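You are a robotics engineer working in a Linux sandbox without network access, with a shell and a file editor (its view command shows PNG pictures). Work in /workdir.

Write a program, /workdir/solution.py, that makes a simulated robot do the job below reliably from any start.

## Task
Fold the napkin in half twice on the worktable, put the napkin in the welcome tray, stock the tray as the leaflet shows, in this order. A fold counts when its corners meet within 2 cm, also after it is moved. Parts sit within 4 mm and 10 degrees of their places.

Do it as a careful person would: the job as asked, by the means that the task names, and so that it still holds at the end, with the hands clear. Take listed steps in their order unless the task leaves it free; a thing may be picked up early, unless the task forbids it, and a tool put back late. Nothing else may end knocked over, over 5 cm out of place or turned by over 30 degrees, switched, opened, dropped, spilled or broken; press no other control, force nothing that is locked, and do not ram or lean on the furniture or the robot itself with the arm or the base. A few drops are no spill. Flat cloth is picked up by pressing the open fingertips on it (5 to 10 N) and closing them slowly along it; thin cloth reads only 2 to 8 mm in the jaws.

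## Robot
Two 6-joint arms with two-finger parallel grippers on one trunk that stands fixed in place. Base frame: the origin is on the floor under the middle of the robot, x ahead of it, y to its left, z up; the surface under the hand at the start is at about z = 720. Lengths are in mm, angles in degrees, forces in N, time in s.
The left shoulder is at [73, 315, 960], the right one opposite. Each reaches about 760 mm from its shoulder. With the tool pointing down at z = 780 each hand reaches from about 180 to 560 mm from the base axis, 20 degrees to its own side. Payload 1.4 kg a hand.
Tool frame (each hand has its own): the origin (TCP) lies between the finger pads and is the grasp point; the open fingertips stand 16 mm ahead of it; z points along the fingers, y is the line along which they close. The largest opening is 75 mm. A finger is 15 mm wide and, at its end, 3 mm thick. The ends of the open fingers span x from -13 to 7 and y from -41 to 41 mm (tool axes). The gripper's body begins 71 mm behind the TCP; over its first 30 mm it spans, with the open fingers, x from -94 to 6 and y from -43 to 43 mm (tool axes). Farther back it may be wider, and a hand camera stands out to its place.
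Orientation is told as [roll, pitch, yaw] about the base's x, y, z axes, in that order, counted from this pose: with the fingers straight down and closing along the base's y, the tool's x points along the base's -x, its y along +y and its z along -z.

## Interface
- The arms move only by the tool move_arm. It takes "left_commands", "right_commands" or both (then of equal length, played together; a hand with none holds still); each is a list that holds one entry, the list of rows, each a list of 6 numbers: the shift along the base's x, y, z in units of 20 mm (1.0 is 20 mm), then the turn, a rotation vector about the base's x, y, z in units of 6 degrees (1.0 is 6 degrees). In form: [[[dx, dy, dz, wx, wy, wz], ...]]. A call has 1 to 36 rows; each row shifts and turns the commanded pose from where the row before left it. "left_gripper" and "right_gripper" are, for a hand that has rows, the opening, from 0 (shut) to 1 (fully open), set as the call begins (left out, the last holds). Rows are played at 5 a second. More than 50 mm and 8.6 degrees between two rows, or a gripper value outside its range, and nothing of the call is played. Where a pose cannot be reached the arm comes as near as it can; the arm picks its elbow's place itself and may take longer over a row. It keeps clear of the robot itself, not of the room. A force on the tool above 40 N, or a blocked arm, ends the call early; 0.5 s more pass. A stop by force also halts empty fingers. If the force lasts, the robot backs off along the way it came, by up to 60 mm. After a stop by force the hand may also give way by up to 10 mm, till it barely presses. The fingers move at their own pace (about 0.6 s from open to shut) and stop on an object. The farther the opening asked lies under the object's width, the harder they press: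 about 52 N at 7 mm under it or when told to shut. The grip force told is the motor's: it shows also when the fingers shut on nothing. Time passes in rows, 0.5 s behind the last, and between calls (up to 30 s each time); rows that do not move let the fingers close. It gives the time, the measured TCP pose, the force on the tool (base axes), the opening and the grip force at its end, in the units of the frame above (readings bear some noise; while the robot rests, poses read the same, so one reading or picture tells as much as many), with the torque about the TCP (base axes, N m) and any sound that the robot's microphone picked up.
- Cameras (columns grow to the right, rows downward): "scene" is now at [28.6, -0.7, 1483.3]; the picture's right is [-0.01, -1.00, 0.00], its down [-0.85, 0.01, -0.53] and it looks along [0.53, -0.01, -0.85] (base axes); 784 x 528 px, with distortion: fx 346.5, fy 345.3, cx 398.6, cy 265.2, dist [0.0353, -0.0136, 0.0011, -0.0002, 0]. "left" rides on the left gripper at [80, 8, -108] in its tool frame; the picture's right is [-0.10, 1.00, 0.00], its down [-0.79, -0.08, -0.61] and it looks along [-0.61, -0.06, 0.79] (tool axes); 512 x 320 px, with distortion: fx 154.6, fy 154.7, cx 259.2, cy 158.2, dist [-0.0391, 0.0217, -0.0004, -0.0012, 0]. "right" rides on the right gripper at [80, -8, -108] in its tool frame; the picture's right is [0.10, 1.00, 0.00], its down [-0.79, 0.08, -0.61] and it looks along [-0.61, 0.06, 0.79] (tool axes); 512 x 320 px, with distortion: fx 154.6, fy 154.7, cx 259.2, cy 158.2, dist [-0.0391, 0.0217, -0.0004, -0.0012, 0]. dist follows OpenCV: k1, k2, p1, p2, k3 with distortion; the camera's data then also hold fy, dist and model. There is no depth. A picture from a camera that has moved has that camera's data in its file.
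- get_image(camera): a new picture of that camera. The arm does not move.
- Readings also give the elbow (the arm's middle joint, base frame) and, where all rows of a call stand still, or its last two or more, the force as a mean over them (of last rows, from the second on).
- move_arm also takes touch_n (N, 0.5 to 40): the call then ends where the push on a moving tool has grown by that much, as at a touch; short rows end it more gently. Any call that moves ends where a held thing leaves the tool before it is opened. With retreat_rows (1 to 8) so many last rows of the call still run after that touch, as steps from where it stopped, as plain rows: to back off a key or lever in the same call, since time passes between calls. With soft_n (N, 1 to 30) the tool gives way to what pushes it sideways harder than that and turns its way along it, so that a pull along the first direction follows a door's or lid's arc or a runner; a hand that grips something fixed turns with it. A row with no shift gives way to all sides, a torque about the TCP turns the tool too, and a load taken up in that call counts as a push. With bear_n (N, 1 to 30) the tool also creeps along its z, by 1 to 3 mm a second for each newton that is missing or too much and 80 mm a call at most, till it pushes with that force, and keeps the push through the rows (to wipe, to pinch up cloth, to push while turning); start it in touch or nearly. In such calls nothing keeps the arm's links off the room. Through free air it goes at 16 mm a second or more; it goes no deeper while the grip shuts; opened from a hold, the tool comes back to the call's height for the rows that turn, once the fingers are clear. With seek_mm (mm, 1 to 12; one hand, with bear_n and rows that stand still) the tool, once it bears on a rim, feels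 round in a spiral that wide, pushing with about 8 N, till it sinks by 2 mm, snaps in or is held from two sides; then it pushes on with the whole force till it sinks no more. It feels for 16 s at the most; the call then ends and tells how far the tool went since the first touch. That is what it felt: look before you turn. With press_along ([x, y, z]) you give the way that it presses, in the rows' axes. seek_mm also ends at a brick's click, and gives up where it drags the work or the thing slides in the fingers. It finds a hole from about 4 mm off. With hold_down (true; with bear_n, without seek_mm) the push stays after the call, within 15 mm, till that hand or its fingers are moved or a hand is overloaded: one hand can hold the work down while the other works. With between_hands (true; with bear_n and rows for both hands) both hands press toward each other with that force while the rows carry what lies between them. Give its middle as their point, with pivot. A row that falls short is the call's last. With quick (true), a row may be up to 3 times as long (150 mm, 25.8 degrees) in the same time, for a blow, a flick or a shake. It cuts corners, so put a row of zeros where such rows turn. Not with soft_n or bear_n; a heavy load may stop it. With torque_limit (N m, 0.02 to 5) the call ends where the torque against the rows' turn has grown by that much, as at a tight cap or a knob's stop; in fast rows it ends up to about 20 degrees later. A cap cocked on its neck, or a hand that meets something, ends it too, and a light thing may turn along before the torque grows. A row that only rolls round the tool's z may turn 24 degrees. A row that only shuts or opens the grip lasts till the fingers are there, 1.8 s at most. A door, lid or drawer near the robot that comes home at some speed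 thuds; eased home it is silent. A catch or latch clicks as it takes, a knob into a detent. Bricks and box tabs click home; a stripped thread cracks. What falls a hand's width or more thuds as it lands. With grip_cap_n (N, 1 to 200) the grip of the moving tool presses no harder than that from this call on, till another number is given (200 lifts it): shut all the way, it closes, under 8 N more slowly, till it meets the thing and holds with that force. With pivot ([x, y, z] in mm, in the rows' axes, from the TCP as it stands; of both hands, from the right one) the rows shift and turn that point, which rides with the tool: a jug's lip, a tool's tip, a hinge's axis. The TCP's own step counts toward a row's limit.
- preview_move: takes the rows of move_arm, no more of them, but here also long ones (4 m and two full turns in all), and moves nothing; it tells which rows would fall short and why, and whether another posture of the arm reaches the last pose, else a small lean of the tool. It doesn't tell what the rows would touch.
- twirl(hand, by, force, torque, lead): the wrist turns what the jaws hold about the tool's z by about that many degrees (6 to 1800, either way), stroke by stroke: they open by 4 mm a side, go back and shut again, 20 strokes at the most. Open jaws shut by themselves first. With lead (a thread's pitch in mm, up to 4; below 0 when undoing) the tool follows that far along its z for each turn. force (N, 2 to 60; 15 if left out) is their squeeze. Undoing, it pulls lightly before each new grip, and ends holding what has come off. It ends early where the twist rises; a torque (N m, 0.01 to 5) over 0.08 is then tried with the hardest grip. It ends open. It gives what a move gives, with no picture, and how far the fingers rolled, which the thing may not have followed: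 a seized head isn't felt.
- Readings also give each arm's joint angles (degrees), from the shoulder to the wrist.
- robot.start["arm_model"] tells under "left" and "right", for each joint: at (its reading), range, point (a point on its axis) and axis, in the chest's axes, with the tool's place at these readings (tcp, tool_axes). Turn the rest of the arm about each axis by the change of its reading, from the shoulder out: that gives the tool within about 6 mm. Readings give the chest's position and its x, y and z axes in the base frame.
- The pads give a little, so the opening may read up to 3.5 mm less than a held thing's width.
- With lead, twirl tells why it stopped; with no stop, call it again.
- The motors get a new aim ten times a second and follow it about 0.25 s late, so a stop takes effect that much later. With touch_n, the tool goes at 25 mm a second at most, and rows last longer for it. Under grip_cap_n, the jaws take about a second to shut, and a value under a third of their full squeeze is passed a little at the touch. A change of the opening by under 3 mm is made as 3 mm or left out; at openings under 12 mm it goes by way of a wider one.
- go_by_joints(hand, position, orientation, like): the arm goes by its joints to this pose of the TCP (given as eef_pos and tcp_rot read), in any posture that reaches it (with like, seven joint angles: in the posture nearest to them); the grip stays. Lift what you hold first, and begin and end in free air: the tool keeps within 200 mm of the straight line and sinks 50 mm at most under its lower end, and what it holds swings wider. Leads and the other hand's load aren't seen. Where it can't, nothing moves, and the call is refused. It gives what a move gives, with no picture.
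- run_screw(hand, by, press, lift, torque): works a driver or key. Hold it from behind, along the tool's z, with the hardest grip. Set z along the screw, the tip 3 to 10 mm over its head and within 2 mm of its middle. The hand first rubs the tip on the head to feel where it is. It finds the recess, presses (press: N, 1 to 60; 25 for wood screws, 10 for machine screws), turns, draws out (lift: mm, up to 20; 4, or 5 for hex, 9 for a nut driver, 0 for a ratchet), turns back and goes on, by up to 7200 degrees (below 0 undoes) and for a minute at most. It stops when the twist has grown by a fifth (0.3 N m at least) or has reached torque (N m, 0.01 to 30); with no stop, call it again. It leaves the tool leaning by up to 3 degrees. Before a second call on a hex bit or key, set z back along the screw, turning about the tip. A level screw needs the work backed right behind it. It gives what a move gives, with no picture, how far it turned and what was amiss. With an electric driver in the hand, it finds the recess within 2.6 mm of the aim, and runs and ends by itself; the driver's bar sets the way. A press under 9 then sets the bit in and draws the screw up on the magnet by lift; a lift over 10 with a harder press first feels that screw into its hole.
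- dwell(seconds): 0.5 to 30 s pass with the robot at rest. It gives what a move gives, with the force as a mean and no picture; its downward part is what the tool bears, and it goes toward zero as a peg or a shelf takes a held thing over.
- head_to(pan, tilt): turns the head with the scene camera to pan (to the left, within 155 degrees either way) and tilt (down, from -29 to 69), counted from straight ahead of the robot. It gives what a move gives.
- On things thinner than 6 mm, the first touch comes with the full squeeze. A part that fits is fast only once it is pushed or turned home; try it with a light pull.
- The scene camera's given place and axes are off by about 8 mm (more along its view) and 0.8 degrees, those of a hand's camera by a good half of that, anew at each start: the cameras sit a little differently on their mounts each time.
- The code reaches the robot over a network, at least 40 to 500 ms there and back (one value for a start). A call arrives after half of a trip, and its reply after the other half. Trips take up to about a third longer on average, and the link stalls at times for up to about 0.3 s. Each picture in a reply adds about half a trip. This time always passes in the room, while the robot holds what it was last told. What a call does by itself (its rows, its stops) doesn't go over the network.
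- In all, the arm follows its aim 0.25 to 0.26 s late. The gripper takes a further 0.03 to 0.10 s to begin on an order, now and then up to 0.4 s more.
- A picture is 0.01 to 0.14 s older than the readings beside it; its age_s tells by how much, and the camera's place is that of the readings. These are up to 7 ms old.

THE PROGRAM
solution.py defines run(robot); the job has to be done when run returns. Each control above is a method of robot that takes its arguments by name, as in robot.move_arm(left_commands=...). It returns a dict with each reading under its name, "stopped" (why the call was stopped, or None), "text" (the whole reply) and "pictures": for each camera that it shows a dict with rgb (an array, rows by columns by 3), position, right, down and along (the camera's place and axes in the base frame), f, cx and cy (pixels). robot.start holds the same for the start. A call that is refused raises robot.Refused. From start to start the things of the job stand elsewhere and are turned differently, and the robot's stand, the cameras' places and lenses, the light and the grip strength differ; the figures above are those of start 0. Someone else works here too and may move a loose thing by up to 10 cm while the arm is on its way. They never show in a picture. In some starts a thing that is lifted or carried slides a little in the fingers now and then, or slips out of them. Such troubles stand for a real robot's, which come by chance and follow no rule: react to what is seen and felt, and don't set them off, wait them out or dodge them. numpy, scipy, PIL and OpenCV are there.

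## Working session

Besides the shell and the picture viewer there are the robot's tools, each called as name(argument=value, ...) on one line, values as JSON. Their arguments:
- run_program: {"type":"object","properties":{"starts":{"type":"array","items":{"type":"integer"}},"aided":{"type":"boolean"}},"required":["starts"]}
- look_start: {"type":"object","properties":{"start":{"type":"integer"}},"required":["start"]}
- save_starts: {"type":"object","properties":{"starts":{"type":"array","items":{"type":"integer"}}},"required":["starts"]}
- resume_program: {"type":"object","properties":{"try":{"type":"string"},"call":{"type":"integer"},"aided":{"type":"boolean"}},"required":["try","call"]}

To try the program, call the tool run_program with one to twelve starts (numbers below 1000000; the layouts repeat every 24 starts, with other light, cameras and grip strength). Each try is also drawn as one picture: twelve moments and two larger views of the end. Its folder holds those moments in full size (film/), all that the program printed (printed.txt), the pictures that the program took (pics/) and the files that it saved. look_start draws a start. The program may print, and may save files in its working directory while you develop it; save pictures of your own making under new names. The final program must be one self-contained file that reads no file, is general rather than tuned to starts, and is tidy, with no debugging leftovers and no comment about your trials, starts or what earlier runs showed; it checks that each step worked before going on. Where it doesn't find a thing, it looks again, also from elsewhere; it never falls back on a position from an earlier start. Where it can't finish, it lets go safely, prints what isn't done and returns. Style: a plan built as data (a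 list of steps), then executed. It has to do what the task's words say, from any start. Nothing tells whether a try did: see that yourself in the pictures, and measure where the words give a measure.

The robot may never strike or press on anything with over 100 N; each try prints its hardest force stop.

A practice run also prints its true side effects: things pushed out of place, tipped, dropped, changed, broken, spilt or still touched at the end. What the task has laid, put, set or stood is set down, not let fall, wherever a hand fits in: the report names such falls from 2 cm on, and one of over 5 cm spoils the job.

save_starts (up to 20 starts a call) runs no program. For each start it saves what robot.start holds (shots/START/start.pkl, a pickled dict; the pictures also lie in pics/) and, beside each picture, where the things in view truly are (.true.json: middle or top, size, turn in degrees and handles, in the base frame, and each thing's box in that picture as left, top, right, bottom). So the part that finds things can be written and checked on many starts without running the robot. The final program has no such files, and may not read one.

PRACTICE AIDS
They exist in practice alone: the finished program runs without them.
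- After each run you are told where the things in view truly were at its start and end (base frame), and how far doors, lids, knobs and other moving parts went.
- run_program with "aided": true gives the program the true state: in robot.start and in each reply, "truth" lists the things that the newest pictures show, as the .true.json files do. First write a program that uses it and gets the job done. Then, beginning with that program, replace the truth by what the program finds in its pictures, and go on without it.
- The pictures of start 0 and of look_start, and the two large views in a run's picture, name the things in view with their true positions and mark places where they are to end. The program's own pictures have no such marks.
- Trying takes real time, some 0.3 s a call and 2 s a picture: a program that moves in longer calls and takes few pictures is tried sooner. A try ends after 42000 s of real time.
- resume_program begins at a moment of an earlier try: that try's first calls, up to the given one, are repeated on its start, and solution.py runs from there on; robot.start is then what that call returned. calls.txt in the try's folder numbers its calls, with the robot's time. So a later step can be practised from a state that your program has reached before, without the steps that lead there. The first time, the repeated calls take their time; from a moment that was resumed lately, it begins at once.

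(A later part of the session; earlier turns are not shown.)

```bash
cd /workdir/dev; cat src/m_napkin.py | head -c 29000
```

```text
# ---------------------------------------------------------------- handling the napkin

HALF = NAPKIN / 2
RIDGE_INSET = 17.0
P = dict(op1=44, f1=8, side1=1, f2=18, op2=70, at=0.47, bias=0, knee=0.72, style='par', op=36, out=6, close=0, unpinch=0, cap=8, low=14,
         close1=0, close2=0)


@dataclass
class Pinch:
    """Where the fingertips meet the cloth, and the hand's yaw, opening and lean there."""
    point: np.ndarray
    yaw: float
    opening: float = 50.0
    lean: float = 0.0
    cost: float = 0.0
    press: float = 8.0
    close: float = 0.0
    squeeze: float = 60.0

    @property
    def pose(self):
        return by_nib(self.point, tool(self.yaw, self.lean))


@dataclass
class Lay:
    """A planned lift of the napkin through the stops of `rise`, and its way down through the points of `slope`.

    A stop gives, for each hand, the point of its nib and its orientation. `across` points from the right hand to the left.
    """
    pinches: dict
    rise: list
    across: np.ndarray
    widest: float
    slope: list
    roll: np.ndarray = field(default_factory=lambda: np.zeros(3))

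    def stop(self, middle, span, rolled=0.0):
        return {arm: (middle + arm.side * span / 2 * self.across, turn(rolled * self.roll) @ R) for arm, (_, R) in self.rise[-1].items()}


def slope(start, end, hanging):
    """The way down for cloth that hangs this far under the fingers, so that it trails behind them from its first touch."""
    return [start + (end - start) * t + height * Z
            for t, height in ((0, hanging + 45), (0, hanging + 15), (0.42, P['knee'] * hanging), (0.88, 0.1 * hanging + 4), (1, 6))]


class ClothWork(Worker):
    """Pinching, hanging and laying cloth."""

    grips = ()

    def see_cloth(self):
        self.park()
        view = self.overview()
        self.table.add(view, self.covered)
        uv = view.project(self.table.points)
        cloth = find_cloth(view, self.table, grow(hidden(view, self.table, self.things()), 1))
        wood = grow(bare_wood(sample(view.rgb.astype(np.float32), uv), view.shows(uv)), 2)
        self.free = (wood | grow(cloth.mask, 5)) & ~self.covered
        return cloth

    def is_free(self, middle, way, long, wide):
        d = (self.table.points[::3, ::3] - middle) @ np.array([way, np.cross(Z, way)]).T
        inside = (np.abs(d) < [long / 2, wide / 2]).all(-1)
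        return (inside & ~self.free[::3, ::3]).sum() < 4

    def pinch_options(self, arm, wish, spread, leans):
        """Pinches like the wished one that an arm can make with both fingertips on the table, each with the arm's shape."""
        options, out = [], bearing(wish.point - arm.chain.base)
        for change, flip in itertools.product(range(-spread, spread + 1, 10), (0, 180)):
            yaw, last = out + wrap(wish.yaw + change + flip - out), None
            for lean in sorted(leans, key=abs) if abs(yaw - out) < (90 if spread > 20 else 130) else []:
                if spread > 20 and last is not None and lean < last + 15:
                    continue
                cost = (change / (5 + spread / 4)) ** 2 + (lean / 35) ** 2 + (lean / 36) ** 6 + (abs(yaw - out) / 100) ** 4
                pinch = replace(wish, yaw=yaw, lean=lean, cost=cost)
                q = arm.joints(shifted(pinch.pose, -8 * Z), margin=9)
                if q is not None and clearance(arm.shape(q, wish.opening), self.solids()) > 5:
                    last = lean
                    options.append((pinch, arm.shape(q, wish.opening)))
        return options

    def choose_pinches(self, wishes, spread, leans=range(-25, 41, 5)):
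        """The best pinches like the wished ones that the hands can make together."""
        if sum(arm.side * wish.point[1] for arm, wish in wishes.items()) < -40 and len(wishes) > 1:
            return None
        options = [self.pinch_options(arm, wish, spread, leans) for arm, wish in wishes.items()]
        best, least = None, np.inf
        for choice in sorted(itertools.product(*options), key=lambda c: sum(pinch.cost for pinch, _ in c)):
            pinches, shapes = zip(*choice)
            cost = sum(pinch.cost for pinch in pinches)
            if cost > least:
                break
            gap = gap_between(*shapes) if len(shapes) > 1 else np.inf
            cost += 0.2 * max(ARM_GAP + 12 - gap, 0)
            if gap > ARM_GAP and cost < least:
                best, least = dict(zip(wishes, pinches)), cost
        return best

    def holding(self, stop, margins=(11.0,)):
        """Poses for a stop, leaned as reach and room need it."""
        for margin, gap, least in itertools.product(margins, (ARM_GAP + 10, ARM_GAP), (-30, 10, 20, 30, 40)):
            try:
                poses = {arm: self.leaned(arm, point, R, margin, least, margin - 5) for arm, (point, R) in stop.items()}
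            except Trouble:
                continue
            if self.gap(poses, 5) > gap - 11 + margin:
                return poses
        raise Trouble('the hands cannot hold the napkin there')

    def carry(self, stops, **options):
        poses = [self.holding(stop, (11.0, 7.0, 3.0)) for stop in stops]
        self.body.move({arm: [p[arm] for p in poses] for arm in stops[0]}, **options)

    def approach(self, pinches):
        """Brings open fingertips to just above the cloth. Returns the poses in which they will touch it."""
        self.travel({arm: self.raised(arm, pinch.pose, 70) for arm, pinch in pinches.items()},
                    {arm: pinch.opening for arm, pinch in pinches.items()})
        for arm in pinches:
            self.look(arm)
        poses = {arm: self.leaned(arm, pinch.point, pinch.pose[1], 6.0) for arm, pinch in pinches.items()}
        hover = {arm: shifted(pose, 12 * Z) for arm, pose in poses.items()}
        self.body.move({arm: [pose] for arm, pose in hover.items()}, pace=18)
        self.body.settle(hover, within=1.2, rounds=3, degrees=1.0)
        return poses

    def pinch(self, pinches, lift=25.0):
        """Presses open fingertips on the cloth, shuts them and lifts. A light press takes the upper layer, a firm one all."""
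        poses, like = self.approach(pinches), next(iter(pinches.values()))
        self.body.move({arm: [shifted(pose, -2 * Z)] for arm, pose in poses.items()}, pace=8, rest=3, push=-like.press * Z, pressing=True)
        HOOK('pressed', poses)
        if self.body.grip({arm: like.close for arm in poses}, rows=9, grip_cap_n=like.squeeze)['stopped']:
            raise Trouble('the fingers jammed on the table')
        HOOK('shut')
        self.body.move({arm: [self.raised(arm, pose, lift)] for arm, pose in poses.items()}, pace=15)
        HOOK('lifted')
        self.check_held(poses)

    @staticmethod
    def holds_cloth(arm):
        return 0.6 < arm.opening < 20 and arm.squeeze > 2

    def check_held(self, arms):
        if not all(map(self.holds_cloth, arms)):
            raise Trouble('the napkin is not in the fingers')

    def unpinch(self, arms, way, opening):
        poses = {arm: shifted(arm.pose, (TABLE_Z - nib_of(arm.pose)[2]) * Z) for arm in arms}
        self.body.move({arm: [pose] for arm, pose in poses.items()}, pace=8, rest=2, push=-5 * Z, pressing=True)
        for o in np.arange(12, opening + 6, 10):
            self.body.move({arm: [shifted((at_height(pose[0], arm.pose[0][2]), pose[1]), o / 2 * way)] for arm, pose in poses.items()},
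                           pace=6, pressing=True, grips={arm: o for arm in arms})

    def let_go(self, arms, opening=30):
        if arms:
            self.grips = [nib_of(arm.pose) for arm in arms]
            self.body.grip({arm: max(opening, arm.opening) for arm in arms}, rows=3)
            self.body.move({arm: [self.raised(arm, arm.pose, 35), self.raised(arm, shifted(arm.pose, 20 * arm.side * Y), 70)]
                            for arm in arms}, pace=20, rest=0)

    def stretch(self, lay):
        """Moves the hands apart till the cloth between them is taut. Returns how far apart they are."""
        def span():
            return (nib_of(self.left.pose) - nib_of(self.right.pose)) @ lay.across

        top = np.mean([point for point, _ in lay.rise[-1].values()], axis=0)
        while span() < lay.widest - 6:
            before, step = span(), min(lay.widest / 9, lay.widest - span())
            self.carry([lay.stop(top, before + step)], pace=10, pressing=True)
            self.check_held(self.arms)
            if span() < before + 0.5 * step:
                break
        return span()

    def plan_lay(self, pinches, slope, across, widest=0.0, follow=None):
        """How to lift the napkin and draw it down a slope, with the hands abreast along `across`.

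        The hands turn by the share `follow` of the cloth's turn; without it they turn as suits their reach.
        """
        middle = np.mean([pinch.point for pinch in pinches.values()], axis=0)
        top = at_height((middle + slope[0]) / 2, slope[0][2])
        line = sum(arm.side * (pinch.point - middle) for arm, pinch in pinches.items())
        spin = wrap(bearing(across) - bearing(line)) if widest else 0.0
        span = widest and np.clip(0.95 * norm(line), min(160, widest - 8), widest - 8)
        for share in (follow,) if follow else (1.0, 0.6, 0.2):
            rise = [{} for _ in range(4)]
            for arm, pinch in pinches.items():
                yaw, lean = pinch.yaw + share * spin, pinch.lean
                if not follow:
                    yaw, lean = -arm.side * share * np.clip(-arm.side * (pinch.yaw + spin), -35, 110), 0
                for stop, t, up in zip(rise, (0.1, 0.4, 0.7, 1), (0.45, 0.75, 0.9, 1)):
                    aside = arm.side * (norm(line) + t * (span - norm(line))) / 2 * heading(bearing(line) + t * spin)
                    stop[arm] = (middle + (top - middle) * [t, t, up] + aside,
                                 tool(pinch.yaw + t * (yaw - pinch.yaw), pinch.lean + t * (lean - pinch.lean)))
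            lay = Lay(pinches, rise, heading(bearing(line) + spin), widest, slope)
            try:
                for stop in [lay.stop(point, apart) for point in slope[::-1] + [top] for apart in {span, widest}] + rise:
                    self.holding(stop)
                return lay
            except Trouble:
                continue
        return None

    def lay(self, lay):
        """Takes hold of the napkin, hangs it and lays it down again."""
        HOOK('plan', lay.pinches)
        arms = list(lay.pinches)
        try:
            self.pinch(lay.pinches)
            self.carry(lay.rise, pace=22)
            self.check_held(arms)
            span = self.stretch(lay) - lay.widest / 80 if lay.widest else 0
            self.carry([lay.stop(point, span) for point in lay.slope[:2]], pace=22, rest=4, loaded=True)
            HOOK('hang')
            self.carry([lay.stop(point, span, t) for point, t in zip(lay.slope[2:], (0.3, 0.9, 1) if lay.roll.any() else (0, 0, 0))], pace=20, loaded=True)
            HOOK('down')
            if P['unpinch'] and lay.pinches[arms[0]].opening == P['op']:
                self.unpinch(arms, unit(flat(lay.slope[-1] - lay.slope[0])), P['op'])
        except Trouble:
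            self.sink([arm for arm in arms if self.holds_cloth(arm)])
            raise
        finally:
            self.let_go([arm for arm in arms if arm.opening < 20 or nib_of(arm.pose)[2] < TABLE_Z + 40])

    def sink(self, arms):
        """Takes hands that still hold cloth down to the middle of the free table, if they can get there."""
        try:
            if arms and max(nib_of(arm.pose)[2] for arm in arms) > TABLE_Z + 45:
                place, middle = self.free_places()[0], np.mean([nib_of(arm.pose) for arm in arms], axis=0)
                self.carry([{arm: (at_height(place + nib_of(arm.pose) - middle, z), arm.pose[1]) for arm in arms}
                            for z in (middle[2], TABLE_Z + 20)], pace=25, loaded=True)
        except Trouble:
            pass

    def free_places(self):
        """Middles of free patches of table for the open napkin, the roomiest and handiest first."""
        wish, found = np.array([self.table.low[0] + 168, 0, TABLE_Z]), []
        taken = np.pad(~self.free, 1, constant_values=True).astype(np.float32)
        for spare in (120, 100, 80, 60, 40, 20, 0, -20, -40):
            cells = ((NAPKIN + np.array([spare, min(spare, 30)])) / CELL).astype(int)
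            blocked = cv2.boxFilter(taken, -1, tuple(cells), normalize=False, borderType=cv2.BORDER_REPLICATE)[1:-1, 1:-1]
            places = self.table.points[blocked < 25]
            if len(places):
                cost = np.linalg.norm((places - wish) * [3, 1, 1], axis=1) - spare - min(spare, 40)
                found.append((cost.min(), places[cost.argmin()]))
        if not found:
            raise Trouble('there is no room for the napkin on the table')
        return [place for _, place in sorted(found, key=lambda f: f[0])]


class NapkinWork(ClothWork):
    """Spreading and folding the napkin."""

    def long_slope(self, end, way, length):
        """A slope that starts as far back as there is room."""
        room = end[0] - max(self.table.low[0] - 45, 185) if way[0] > 0 else self.table.low[0] + 345 - end[0]
        start = end - way * min(room / abs(way[0]), 1.4 * length)
        return [start + (length + 60) * Z, start + (length + 15) * Z, (start + end) / 2 + (length / 2 + 10) * Z, end + 5 * Z]

    def was_held(self, bend):
        return any(norm(flat(bend.point - grip)) < 65 for grip in self.grips)

    def two_hand_spreads(self, cloth):
        """Lays that take the napkin by the ends of a hem and draw it out with that hem in front."""
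        choices = []
        for merit, start, end in cloth.hems()[:8] if cloth.area > 0.3 * NAPKIN ** 2 else cloth.far_sides():
            if min(start.hold[0][0], end.hold[0][0]) > self.table.low[0] + 15:
                merit -= 250 * (self.was_held(start) and self.was_held(end))
                for side, bends in ((1, (end, start)), (-1, (start, end))):
                    spin = abs(wrap(90 * side - bearing(end.point - start.point)))
                    if spin < 125:
                        choices.append((merit - 0.2 * spin + 25 * side, side, bends))
        for _, side, bends in sorted(choices, key=lambda choice: -choice[0])[:6]:
            pinches = self.hem_pinches(cloth, bends) or self.choose_pinches({arm: Pinch(*bend.hold) for arm, bend in zip(self.arms, bends)}, 80)
            for place in self.free_places()[:3] if pinches else []:
                yield self.plan_lay(pinches, self.long_slope(place + side * (HALF - 8) * X, side * X, NAPKIN - 14), Y, NAPKIN - 8)

    def hem_pinches(self, cloth, bends):
        """Pinches that leave no crease in two square corners."""
        if max(bend.angle for bend in bends) > 120 or cloth.area < 0.6 * NAPKIN ** 2:
            return None
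        wishes = {}
        for arm, bend, other in zip(self.arms, bends, bends[::-1]):
            along = unit(other.point - bend.point)
            inward = np.cross(Z, along) * np.sign(np.cross(Z, along) @ (cloth.middle - bend.point))
            slant = max(1 / np.tan(np.radians(bend.angle)), 0)
            depth = P['op'] / 2 + P['out']
            point = bend.point + (RIDGE_INSET + slant * (depth + P['op'] / 3)) * along + depth * inward
            wishes[arm] = Pinch(point, bearing(along), P['op'], close=P['close'])
        pinches = self.choose_pinches(wishes, 20)
        HOOK('style', bool(pinches))
        return pinches

    def one_hand_spreads(self, cloth):
        """Lays that take the napkin by a sharp tip and draw it out along the diagonal."""
        bends = [bend for bend in cloth.bends() if bend.hold[0][0] > self.table.low[0] + 15]
        for bend in sorted(bends, key=lambda bend: bend.angle - 60 * cloth.squareness(bend) + 80 * self.was_held(bend))[:4]:
            for arm in sorted(self.arms, key=lambda arm: -arm.side * bend.point[1]):
                pinches = self.choose_pinches({arm: Pinch(*bend.hold)}, 80)
                way = heading(45 * arm.side)
                for place in self.free_places()[:3] if pinches else []:
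                    yield self.plan_lay(pinches, self.long_slope(place + 160 * way, way, 1.15 * NAPKIN), Y)

    def spread_once(self, cloth, one_hand=False):
        """Takes some of the folds out of the napkin by hanging it."""
        two, one = self.two_hand_spreads(cloth), self.one_hand_spreads(cloth)
        self.lay(first(itertools.chain(one, two) if one_hand else itertools.chain(two, one), 'the napkin offers no place to take it by'))

    def in_order(self, cloth):
        """The napkin's corners, counter-clockwise, with the side that was last held between the second and the third."""
        corners = cloth.corners()
        k = np.linalg.norm((corners + np.roll(corners, -1, axis=0)) / 2 - np.mean(self.grips, axis=0), axis=1).argmin()
        return np.roll(corners, 1 - k, axis=0)

    def lies_open(self, cloth):
        a, b, c, d = self.in_order(cloth)
        return (cloth.area > 0.9 * NAPKIN ** 2 and abs(norm(a - d) - NAPKIN) < 10 and min(norm(b - a), norm(c - d)) > NAPKIN - 22
                and abs(unit(b - a + c - d)[0]) > 0.85)

    def first_folds(self, left, right):
        """Lays that take the open napkin by the ends of its middle line, so that its halves hang side by side."""
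        along, choices = unit(right - left), []
        pinches = self.choose_pinches({arm: Pinch(end + RIDGE_INSET * way, bearing(along), P['op1'], press=P['f1'], close=P['close1'])
                                       for arm, end, way in zip(self.arms, (left, right), (along, -along))}, 0)
        for spin, side, x, y in itertools.product(range(-40, 41, 10), (1, -1), range(110, 250, 20), range(-160, 161, 20)):
            across, place = heading(bearing(-along) + spin), np.array([self.table.low[0] + x, y, TABLE_Z])
            if pinches and x > HALF * (abs(across[0]) + abs(across[1]) / 2) + 20:
                cost = (y / 100) ** 2 + ((place[0] - 410) / 80) ** 2 + (spin / 15) ** 2 + (across[0] / 0.4) ** 2 + 3 * (side != P['side1'])
                choices.append((cost, across, side * np.cross(across, Z), place))
        for _, across, way, place in sorted(choices, key=lambda choice: choice[0]):
            end = place + HALF / 2 * way
            if self.is_free(end - 88 * way, way, 215, NAPKIN + 16) and any(self.second_folds(place, across)):
                yield self.plan_lay(pinches, slope(end - 215 * way, end, HALF - 10), across, norm(right - left) - 2 * RIDGE_INSET + 10, 1.0)

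    def second_folds(self, middle, along):
        """Lays that take a strip by its middle, so that its halves hang side by side, and lay it down with the fold towards the tray."""
        way = -along * np.sign(along[1])
        for arm in self.arms[::-1]:
            wish = Pinch(middle - P['bias'] * way, bearing(np.cross(Z, way)), P['op2'], press=P['f2'], close=P['close2'])
            pinches = self.choose_pinches({arm: wish}, 0, range(10, 41, 5))
            for ahead in (70, 40, 100) if pinches else ():
                end = middle + ahead * way
                end[0] = max(end[0], self.table.low[0] + 115)
                lay = self.plan_lay(pinches, slope(end - 215 * way, end, HALF - 10), Y, follow=1.0)
                if lay:
                    yield replace(lay, roll=np.radians(25) * np.cross(Z, way))

    def fold_once(self, cloth):
        a, b, c, d = self.in_order(cloth)
        ends = cloth.on_border([a + HALF * unit(b - a), d + HALF * unit(c - d)], unit(b - a + c - d))
        self.lay(first(self.first_folds(*sorted(ends, key=lambda end: -end[1])), 'there is no room to fold the napkin'))

    def fold_again(self, cloth):
        a, b, c, d = self.in_order(cloth)
        along = unit(c - b + d - a)
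        rough = (b + c) / 2 + P['at'] * (a + d - b - c) / 2
        middle, = cloth.on_border([rough], along)
        HOOK('note', ('snap', round((middle - rough) @ along, 1)))
        self.lay(first(self.second_folds(middle, along), 'there is no room to fold the napkin again'))

    def unfold_strip(self, cloth):
        """Takes the upper layer by its hem and draws the napkin out again."""
        a, b, c, d = self.in_order(cloth)
        inward = unit(b - a + c - d)
        for ends in sorted([(a, d), (d, a)], key=lambda ends: -ends[0][1]):
            along = unit(ends[1] - ends[0])
            side = np.sign(np.cross(along, inward)[2]) * -1
            pinches = self.choose_pinches({arm: Pinch(end + 24 * way + 28 * inward, bearing(along), 36)
                                           for arm, end, way in zip(self.arms, ends, (along, -along))}, 20)
            for place in self.free_places()[:3] if pinches else []:
                yield self.plan_lay(pinches, self.long_slope(place + side * (HALF - 8) * X, side * X, NAPKIN - 14), Y, NAPKIN - 8)

    def unfold_by(self, point):
        """Takes the upper layer at a point and hangs the napkin from there."""
        for arm in sorted(self.arms, key=lambda arm: -arm.side * point[1]):
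            pinches = self.choose_pinches({arm: Pinch(point, 0, 34)}, 80)
            way = heading(45 * arm.side)
            for place in self.free_places()[:3] if pinches else []:
                yield self.plan_lay(pinches, self.long_slope(place + 160 * way, way, 1.2 * NAPKIN), Y)

    def drag_way(self, pinch, middle, tray, way):
        """The stops that draw the folded napkin over the rim, so that it enters the tray along `way`."""
        start, end = pinch.point, tray.bed + 52 * way
        knee = tray.bed - min(190, 0.6 * norm(flat(tray.bed - start))) * way
        t = np.linspace(0, 1, 60)[:, None]
        curve = (1 - t) ** 3 * start + 3 * t * (1 - t) * knee + t ** 3 * end
        marks = np.r_[0, np.cumsum(np.linalg.norm(np.diff(curve, axis=0), axis=1))]
        stops, behind, yaw = [], middle, pinch.yaw
        for last, point in itertools.pairwise(resampled(curve, marks, np.linspace(0, marks[-1], int(marks[-1] / 30) + 2))):
            yaw += wrap(bearing(point - behind) - bearing(last - behind))
            behind = point - unit(flat(point - behind)) * 1.3 * norm(start - middle)
            near = Solid(tray.centre, tray.axes, np.r_[TRAY_HALF, 50]).distance(point)
            stops.append((at_height(point, np.interp(near, [25, 90], [RIM_Z + 14, TABLE_Z + P['low']])), yaw))
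        return stops + [(at_height(end + 6 * way, BED_Z + 8), yaw)]

    def put_in_tray(self, cloth, tray):
        """Takes the folded napkin by the middle of its last fold and draws it into the tray."""
        arm, (a, b, c, d) = self.right, self.in_order(cloth)
        along = unit(c - b)
        inward = np.cross(Z, along)
        wish = Pinch((b + c) / 2 + 8 * inward, bearing(along), 48, press=12, squeeze=P['cap'])
        choices = []
        for (pinch, _), k in itertools.product(self.pinch_options(arm, wish, 10, range(0, 41, 5)), range(4)):
            way = heading(tray.yaw + 90 * k)
            veer = abs(wrap(bearing(way) - bearing(tray.bed - pinch.point)))
            if veer < 75:
                choices.append((pinch.cost + (veer / 40) ** 2 + (wrap(bearing(way) - bearing(-inward)) / 70) ** 2, pinch, way))
        for _, pinch, way in sorted(choices, key=lambda choice: choice[0]):
            stops = self.drag_way(pinch, cloth.middle, tray, way)
            for follow, roll in itertools.product((1.0, 0.7), (20, 0)):
                plan = [{arm: (point, turn(np.radians(roll) * max(0, (i + 4 - len(stops)) / 3) * np.cross(Z, way))
                               @ tool(pinch.yaw + follow * (yaw - pinch.yaw), pinch.lean * max(1 - i / 4, 0)))}
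                        for i, (point, yaw) in enumerate(stops)]
                try:
                    for stop in plan:
                        self.holding(stop, (7.0,))
                except Trouble:
                    continue
                HOOK('plan', {arm: pinch})
                HOOK('note', ('drag', round(bearing(way)), follow, roll, round(stops[-1][1] - pinch.yaw)))
                try:
                    self.pinch({arm: pinch}, P['low'])
                    self.carry(plan[:len(plan) // 3], pace=14, loaded=True)
                    HOOK('hang')
                    self.carry(plan[len(plan) // 3:], pace=14, loaded=True)
                    HOOK('down')
                finally:
                    self.let_go([arm], 26)
                return
        raise Trouble('the tray is out of reach')

HOOK=lambda *a: None
```

```bash
cd /workdir/dev; cat src/a_geometry.py src/b_table.py | head -c 29000
```

```text
"""Folds the napkin twice, lays it in the welcome tray and stocks the tray as the leaflet shows.

Lengths are in mm. A pose is a pair (position, rotation matrix). The head camera, levelled on the
table's edges, gives a map of the table top. Hand pictures are matched to that map, which tells
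where the soft arms truly are; all work is done in the frame of that map.
"""
import cmath
import copy
import itertools
import math
from dataclasses import dataclass, field, replace

import cv2
import numpy as np
from scipy import ndimage
from scipy.optimize import least_squares, minimize
from scipy.spatial.transform import Rotation

# ---------------------------------------------------------------- geometry

X, Y, Z = np.eye(3)
DOWN = np.diag([-1.0, 1.0, -1.0])
JOINTS = [0, 1, 3, 4, 5, 6]


class Trouble(Exception):
    """A step did not work out."""


def first(candidates, complaint):
    """The first candidate that is not None."""
    for candidate in candidates:
        if candidate is not None:
            return candidate
    raise Trouble(complaint)


def norm(v):
    return math.sqrt(np.vdot(v, v))


def clamp(value, low=-1.0, high=1.0):
    return min(max(value, low), high)


def unit(v):
    v = np.asarray(v, float)
    return v / max(norm(v), 1e-9)


def flat(v):
    return np.array([v[0], v[1], 0.0])


def at_height(p, z):
    return np.array([p[0], p[1], z], float)


def heading(degrees):
    return np.array([np.cos(np.radians(degrees)), np.sin(np.radians(degrees)), 0.0])


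def bearing(v):
    return float(np.degrees(np.arctan2(v[1], v[0])))


def wrap(degrees, period=360.0):
    return (degrees + period / 2) % period - period / 2


def turn(vector):
    return cv2.Rodrigues(np.asarray(vector, float))[0]


def turn_of(R):
    return Rotation.from_matrix(R).as_rotvec()


def angle_between(R, S):
    return float(np.degrees(np.arccos(np.clip((np.trace(R.T @ S) - 1) / 2, -1, 1))))


def tool(yaw, lean=0.0, roll=0.0):
    """Fingers down, the camera behind them as seen along `yaw`, the tips leaning ahead by `lean`."""
    return turn(math.radians(yaw) * Z) @ turn(-math.radians(lean) * Y) @ turn(math.radians(roll) * X) @ DOWN


def blend(a, b, t):
    return a[0] + t * (b[0] - a[0]), turn(t * turn_of(b[1] @ a[1].T)) @ a[1]


def shifted(pose, by):
    return pose[0] + by, pose[1]


class Chain:
    """An arm's kinematics: a swing, three joints in an upright plane, a bend and a roll."""

    def __init__(self, model, chest):
        P = np.array(model['point'], float)[JOINTS] + chest
        A = np.array([unit(a) for a in np.array(model['axis'], float)[JOINTS]])
        p = np.array(model['tcp'], float) + chest
        R = Rotation.from_matrix(np.array(model['tool_axes']).T).as_matrix()
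        for i, a in enumerate(np.radians(model['at'])[JOINTS]):
            back = turn(-a * A[i])
            P[i + 1:] = P[i] + (P[i + 1:] - P[i]) @ back.T
            A[i + 1:] = A[i + 1:] @ back.T
            p, R = P[i] + back @ (p - P[i]), back @ R
        P[1:, 1] = P[0, 1]
        P[5, 2] = P[4, 2]
        self.P, self.A, self.p, self.R = P, np.round(A), p, R
        self.links = [complex(b[2] - a[2], b[0] - a[0]) for a, b in ((P[1], P[2]), (P[2], P[3]), (P[3], P[5]))]
        self.low, self.high = np.radians(np.array(model['range'])[JOINTS]).T
        self.base = flat(P[0])

    def frames(self, q):
        """The tool's pose, and a point and the axis of each joint."""
        R, t = np.eye(3), np.zeros(3)
        P, A = np.zeros((6, 3)), np.zeros((6, 3))
        for i in range(6):
            P[i], A[i] = R @ self.P[i] + t, R @ self.A[i]
            R = R @ turn(q[i] * self.A[i])
            t = P[i] - R @ self.P[i]
        return R @ self.p + t, R @ self.R, P, A

    def pose(self, q):
        return self.frames(q)[:2]

    def solve(self, pose, margin=2.0):
        """Joint angles for a pose, `margin` degrees inside their ranges (the elbow thrice that); None if there are none."""
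        R = pose[1] @ self.R.T
        wrist = pose[0] + R @ (self.P[5] - self.p)
        swing = math.atan2(wrist[1] - self.base[1], wrist[0] - self.base[0])
        M = turn(-swing * Z) @ R
        s = self.A[4][0]
        pitch, bend, roll = math.atan2(s * M[0, 1], s * M[2, 1]), math.acos(clamp(M[1, 1])), math.atan2(s * M[1, 0], -s * M[1, 2])
        upper, fore, hand = self.links
        aim = complex(wrist[2] - self.P[1][2], math.hypot(*(wrist - self.base)[:2]) + self.base[0] - self.P[1][0])
        aim -= hand * cmath.exp(1j * pitch)
        cosine = (abs(aim) ** 2 - abs(upper) ** 2 - abs(fore) ** 2) / (2 * abs(upper * fore))
        elbow = math.acos(clamp(cosine)) - cmath.phase(fore / upper)
        shoulder = cmath.phase(aim / (upper + fore * cmath.exp(1j * elbow)))
        q = np.array([swing * self.A[0][2], shoulder, elbow, math.remainder(pitch - shoulder - elbow, math.tau), bend, roll])
        room = math.radians(margin)
        inside = (q >= self.low + room).all() and (q <= self.high - room).all() and elbow >= self.low[2] + 3 * room
        return q if inside and abs(cosine) < 1 else None


class View:
    """A picture with its camera."""

    def __init__(self, picture):
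        self.rgb = picture['rgb']
        self.p = np.array(picture['position'], float)
        axes = np.array([picture['right'], picture['down'], picture['along']], float)
        self.R = Rotation.from_matrix(axes.T).as_matrix()
        self.K = np.array([[picture['f'], 0, picture['cx']], [0, picture['fy'], picture['cy']], [0, 0, 1.0]])
        self.dist = np.array(picture['dist'], float)

    def placed(self, p, R):
        view = copy.copy(self)
        view.p, view.R = p, R
        return view

    def moved(self, shift, spin=np.zeros(3)):
        return self.placed(self.p + shift, turn(spin) @ self.R)

    def project(self, points):
        c = (np.asarray(points, float) - self.p) @ self.R
        z = np.maximum(c[..., 2], 1e-3)
        x, y = np.clip(c[..., 0] / z, -3, 3), np.clip(c[..., 1] / z, -3, 3)
        k1, k2, p1, p2 = self.dist[:4]
        r2 = np.minimum(x * x + y * y, 4.0)
        g = 1 + k1 * r2 + k2 * r2 * r2
        u = x * g + 2 * p1 * x * y + p2 * (r2 + 2 * x * x)
        v = y * g + p1 * (r2 + 2 * y * y) + 2 * p2 * x * y
        return np.stack([u * self.K[0, 0] + self.K[0, 2], v * self.K[1, 1] + self.K[1, 2]], -1)

    def rays(self, uv):
        uv = np.asarray(uv, float)
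        n = cv2.undistortPointsIter(uv.reshape(-1, 1, 2), self.K, self.dist, None, None, (3, 20, 1e-6)).reshape(-1, 2)
        return (np.c_[n, np.ones(len(n))] @ self.R.T).reshape(uv.shape[:-1] + (3,))

    def on_plane(self, uv, z):
        d = self.rays(uv)
        return self.p + d * ((z - self.p[2]) / d[..., 2:])

    def shows(self, uv, pad=2):
        h, w = self.rgb.shape[:2]
        return (uv[..., 0] > pad) & (uv[..., 0] < w - 1 - pad) & (uv[..., 1] > pad) & (uv[..., 1] < h - 1 - pad)


def sample(image, uv):
    grid = uv.astype(np.float32) if uv.ndim == 3 else uv.astype(np.float32).reshape(1, -1, 2)
    out = cv2.remap(image, grid[..., 0], grid[..., 1], cv2.INTER_LINEAR, borderMode=cv2.BORDER_REPLICATE)
    return out.reshape(uv.shape[:-1] + image.shape[2:])


def blur(image, sigma):
    return cv2.GaussianBlur(np.asarray(image, np.float32), (0, 0), sigma)


def logs(rgb):
    return np.log(rgb.astype(np.float32) + 8)


def disc(radius):
    return cv2.getStructuringElement(cv2.MORPH_ELLIPSE, (2 * radius + 1, 2 * radius + 1))


def grow(mask, radius):
    return cv2.dilate(mask.astype(np.uint8), disc(radius)) > 0


def shrink(mask, radius):
    return cv2.erode(mask.astype(np.uint8), disc(radius)) > 0
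# ---------------------------------------------------------------- the table as a map

TABLE_Z = 720.0
TABLE_SIZE = np.array([800.0, 1230.0])
TABLE_THICK = 25.0
CELL = 2.0


def find_edge(view, middle, out, half, search):
    """Pixels on the straight edge near `middle` at which wood ends towards `out`."""
    along = np.cross(out, Z)
    s, t = np.arange(-search, search + 1.0), np.linspace(-half, half, 90)
    columns = np.arange(len(t))
    uv = view.project(middle + s[:, None, None] * out + t[None, :, None] * along)
    light = blur(logs(view.rgb)[..., :2].mean(-1), 0.6)
    drop = -np.gradient(blur(sample(light, uv), 0.8), axis=0) * view.shows(uv)
    yellow = blur(sample(view.rgb[..., 1].astype(np.float32) - view.rgb[..., 2], uv), 2)
    merit = np.clip(drop, 0, 0.06) * np.clip(np.roll(yellow, 12, axis=0) / 45, 0, 1) ** 2
    lines = np.concatenate([np.clip(np.arange(len(s))[:, None] + np.round(slope * t).astype(int), 0, len(s) - 1)
                            for slope in np.linspace(-0.06, 0.06, 49)])
    rows = np.clip(lines[merit[lines, columns].sum(1).argmax()] + np.arange(-4, 5)[:, None], 0, len(s) - 1)
    w = np.maximum(drop[rows, columns], 0) ** 3
    good = w.max(0) > 0.012 ** 3
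    if good.sum() < 5:
        raise Trouble('an edge of the table is not seen')
    at = (w * s[rows]).sum(0)[good] / w.sum(0)[good]
    return view.project(middle + at[:, None] * out + t[good, None] * along)


def level_on_table(view):
    """The head's view, corrected so that the table has its true shape, and the table's middle."""
    deep, wide = TABLE_SIZE
    under = TABLE_Z - TABLE_THICK
    near = find_edge(view, np.array([280, 0, under]), -X, 480, 120)
    x = np.median(view.on_plane(near, under)[:, 0])
    right = find_edge(view, np.array([x + deep / 2, -wide / 2 - 20, TABLE_Z]), -Y, deep / 2 - 20, 220)
    y = np.median(view.on_plane(right, TABLE_Z)[:, 1])
    left = find_edge(view, np.array([x + deep / 2, y + wide, TABLE_Z]), Y, deep / 2 - 20, 50)
    far = find_edge(view, np.array([x + deep, y + 220, TABLE_Z]), X, 180, 50)
    edges = [(near, under, 0, -deep / 2, 1.0), (right, TABLE_Z, 1, -wide / 2, 1.0),
             (left, TABLE_Z, 1, wide / 2, 1.0), (far, TABLE_Z, 0, deep / 2, 3.0)]

    def gaps(a):
        v = view.moved(a[:3], np.radians(a[3:6]))
        spin = turn(np.radians(a[8]) * Z)
        return [(((v.on_plane(uv, z) - flat(a[6:8])) @ spin)[:, k] - at) / spread for uv, z, k, at, spread in edges]

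    a = np.r_[np.zeros(6), x + deep / 2, y + wide / 2, 0]
    for loss in ('soft_l1', 'cauchy'):
        a = least_squares(lambda a: np.concatenate(gaps(a) + [a[:3] / 8, a[3:6] / 0.7, a[8:] / 0.3]),
                          a, loss=loss, f_scale=1.5).x
    if min((np.abs(g) < 1.5).sum() for g in gaps(a)[:3]) < 45 or abs(a[2]) > 45 or norm(a[3:6]) > 3.5:
        raise Trouble("the table's edges do not fit together")
    return view.moved(a[:3], np.radians(a[3:6])), a[6:8]


def bare_wood(rgb, seen):
    """Where a picture from above shows wood, knots included."""
    L = logs(rgb)
    red, yellow, light = blur(L[..., 0] - L[..., 1], 0.8), blur(L[..., 1] - L[..., 2], 0.8), L[..., 1]
    warm = seen & (yellow > 0.2) & (red > -0.05) & (light > 4.0)
    if warm.sum() < 50:
        return warm
    red0, yellow0 = np.median(red[warm]), np.median(yellow[warm])
    wood = seen & (np.abs(red - red0) < 0.16) & (np.abs(yellow - yellow0) < 0.2) & (light > 3.8)
    _, labels, stats, _ = cv2.connectedComponentsWithStats((~wood).astype(np.uint8))
    for i in np.flatnonzero(stats[:, 4] < 330):
        left, top, w, h = stats[i, :4]
        box = np.s_[top:top + h, left:left + w]
        spot = labels[box] == i
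        r = red[box][spot]
        if i and r.mean() > red0 and r.max() < red0 + 0.6 and yellow[box][spot].min() > 0.1 and seen[box][spot].all():
            wood[box] |= spot
    return shrink(wood, 2)


def grain(light, mask, fine, coarse):
    """The wood's pattern, free of shadows and exposure."""
    m = mask.astype(np.float32)

    def mean(a, sigma):
        return blur(a * m, sigma) / (blur(m, sigma) + 1e-4)

    band = (mean(light, fine) - mean(light, coarse)) * m
    return band / np.sqrt(mean(band * band, 3 * coarse) + 0.012 ** 2)


def brightness(rgb):
    return logs(rgb)[..., 1:].mean(-1)


class TableMap:
    """The table top from straight above."""

    def __init__(self, middle):
        self.low, self.high = middle - TABLE_SIZE / 2, middle + TABLE_SIZE / 2
        x, y = np.meshgrid(*[np.arange(a, b - 1e-6, CELL) for a, b in zip(self.low, self.high)], indexing='ij')
        self.points = np.stack([x, y, np.full(x.shape, TABLE_Z)], -1)
        self.light = np.zeros(x.shape, np.float32)
        self.known = np.zeros(x.shape, bool)

    def add(self, view, covered):
        """Takes in the bare wood of a head picture where the map has none yet."""
        uv = view.project(self.points)
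        rgb = sample(view.rgb.astype(np.float32), uv)
        bare = bare_wood(rgb, view.shows(uv)) & ~covered
        bare[:3] = bare[-3:] = bare[:, :3] = bare[:, -3:] = False
        light, both = brightness(rgb), bare & self.known
        light += blur((self.light - light) * both, 12) / (blur(both, 12) + 1e-4)
        self.light = np.where(self.known, self.light, light)
        self.known |= bare

    def locate(self, view, covered, search):
        """A hand's view moved to where it fits the map, how well it fits and the spread of its pose."""
        reach = min(2.3 * (view.p[2] - TABLE_Z), 420)
        (i, j), n = ((view.p[:2] - self.low) / CELL).astype(int), int(reach / CELL)
        box = np.s_[max(i - n, 0):max(i + n, 0), max(j - n, 0):max(j + n, 0)]
        P, light = self.points[box], self.light[box]
        if min(light.shape) < 20:
            return view, 0.0, None
        usable = self.known[box] & ~covered[box] & (np.linalg.norm(P[..., :2] - view.p[:2], axis=-1) < reach)
        rgb = view.rgb.astype(np.float32)
        coloured = shrink(np.ptp(cv2.blur(rgb, (3, 3)), axis=-1) > 22, 2).astype(np.float32)

        def from_above(v, image, k=1):
            uv = v.project(P[::k, ::k])
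            return sample(image, uv), v.shows(uv) & ((P[::k, ::k] - v.p) @ v.R[:, 2] > 20) & (sample(coloured, uv) > 0.9)

        if search:
            pad, soft, tries = 8, blur(brightness(rgb), 0.8), []
            target = np.pad(grain(cv2.blur(light, (2, 2))[::2, ::2], usable[::2, ::2], 0.8, 4), pad)
            back = -134 * view.R[:, 2]
            for spin in np.radians(list(itertools.product(np.arange(-6, 7, 2), repeat=3))):
                v = view.moved(turn(spin) @ back - back, spin)
                pattern = np.clip(grain(*from_above(v, soft, 2), 0.8, 4), -2, 2)
                _, top, _, at = cv2.minMaxLoc(cv2.matchTemplate(target, pattern, cv2.TM_CCORR))
                tries.append((top, v.moved((flat(at[::-1]) - flat([pad, pad])) * 2 * CELL)))
            view = max(tries, key=lambda t: t[0])[1]
        for fine, coarse, rounds in ((2.5, 10, 5), (1.2, 5, 8)):
            image, seen = from_above(view, rgb)
            wood = bare_wood(image, seen) & usable
            use = shrink(wood, 1)
            if use.sum() < 400:
                return view, 0.0, None
            a = grain(light, wood, fine, coarse)
            for _ in range(rounds):
                b = grain(brightness(from_above(view, rgb)[0]), wood, fine, coarse)
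                gx, gy = (g[use] for g in np.gradient((a + b) / 2, CELL))
                d = (P - view.p)[use]
                n = np.c_[gx, gy, -(gx * d[:, 0] + gy * d[:, 1]) / d[:, 2]]
                J, e = np.c_[n, np.cross(d, n)], (b - a)[use]
                w = 1 / (1 + (blur((b - a) ** 2, 4)[use] / 0.4) ** 2) / (1 + e * e)
                H = (J * w[:, None]).T @ J + np.diag([0.3, 0.3, 0.3, 3e3, 3e3, 3e3])
                step = np.linalg.solve(H, J.T @ (w * e))
                view = view.moved(step[:3], step[3:])
                if norm(step[:3]) < 0.1:
                    break
        fit = (a * b)[use].mean() / np.sqrt((a * a)[use].mean() * (b * b)[use].mean())
        return view, float(fit), 20 * np.linalg.inv(H)
```

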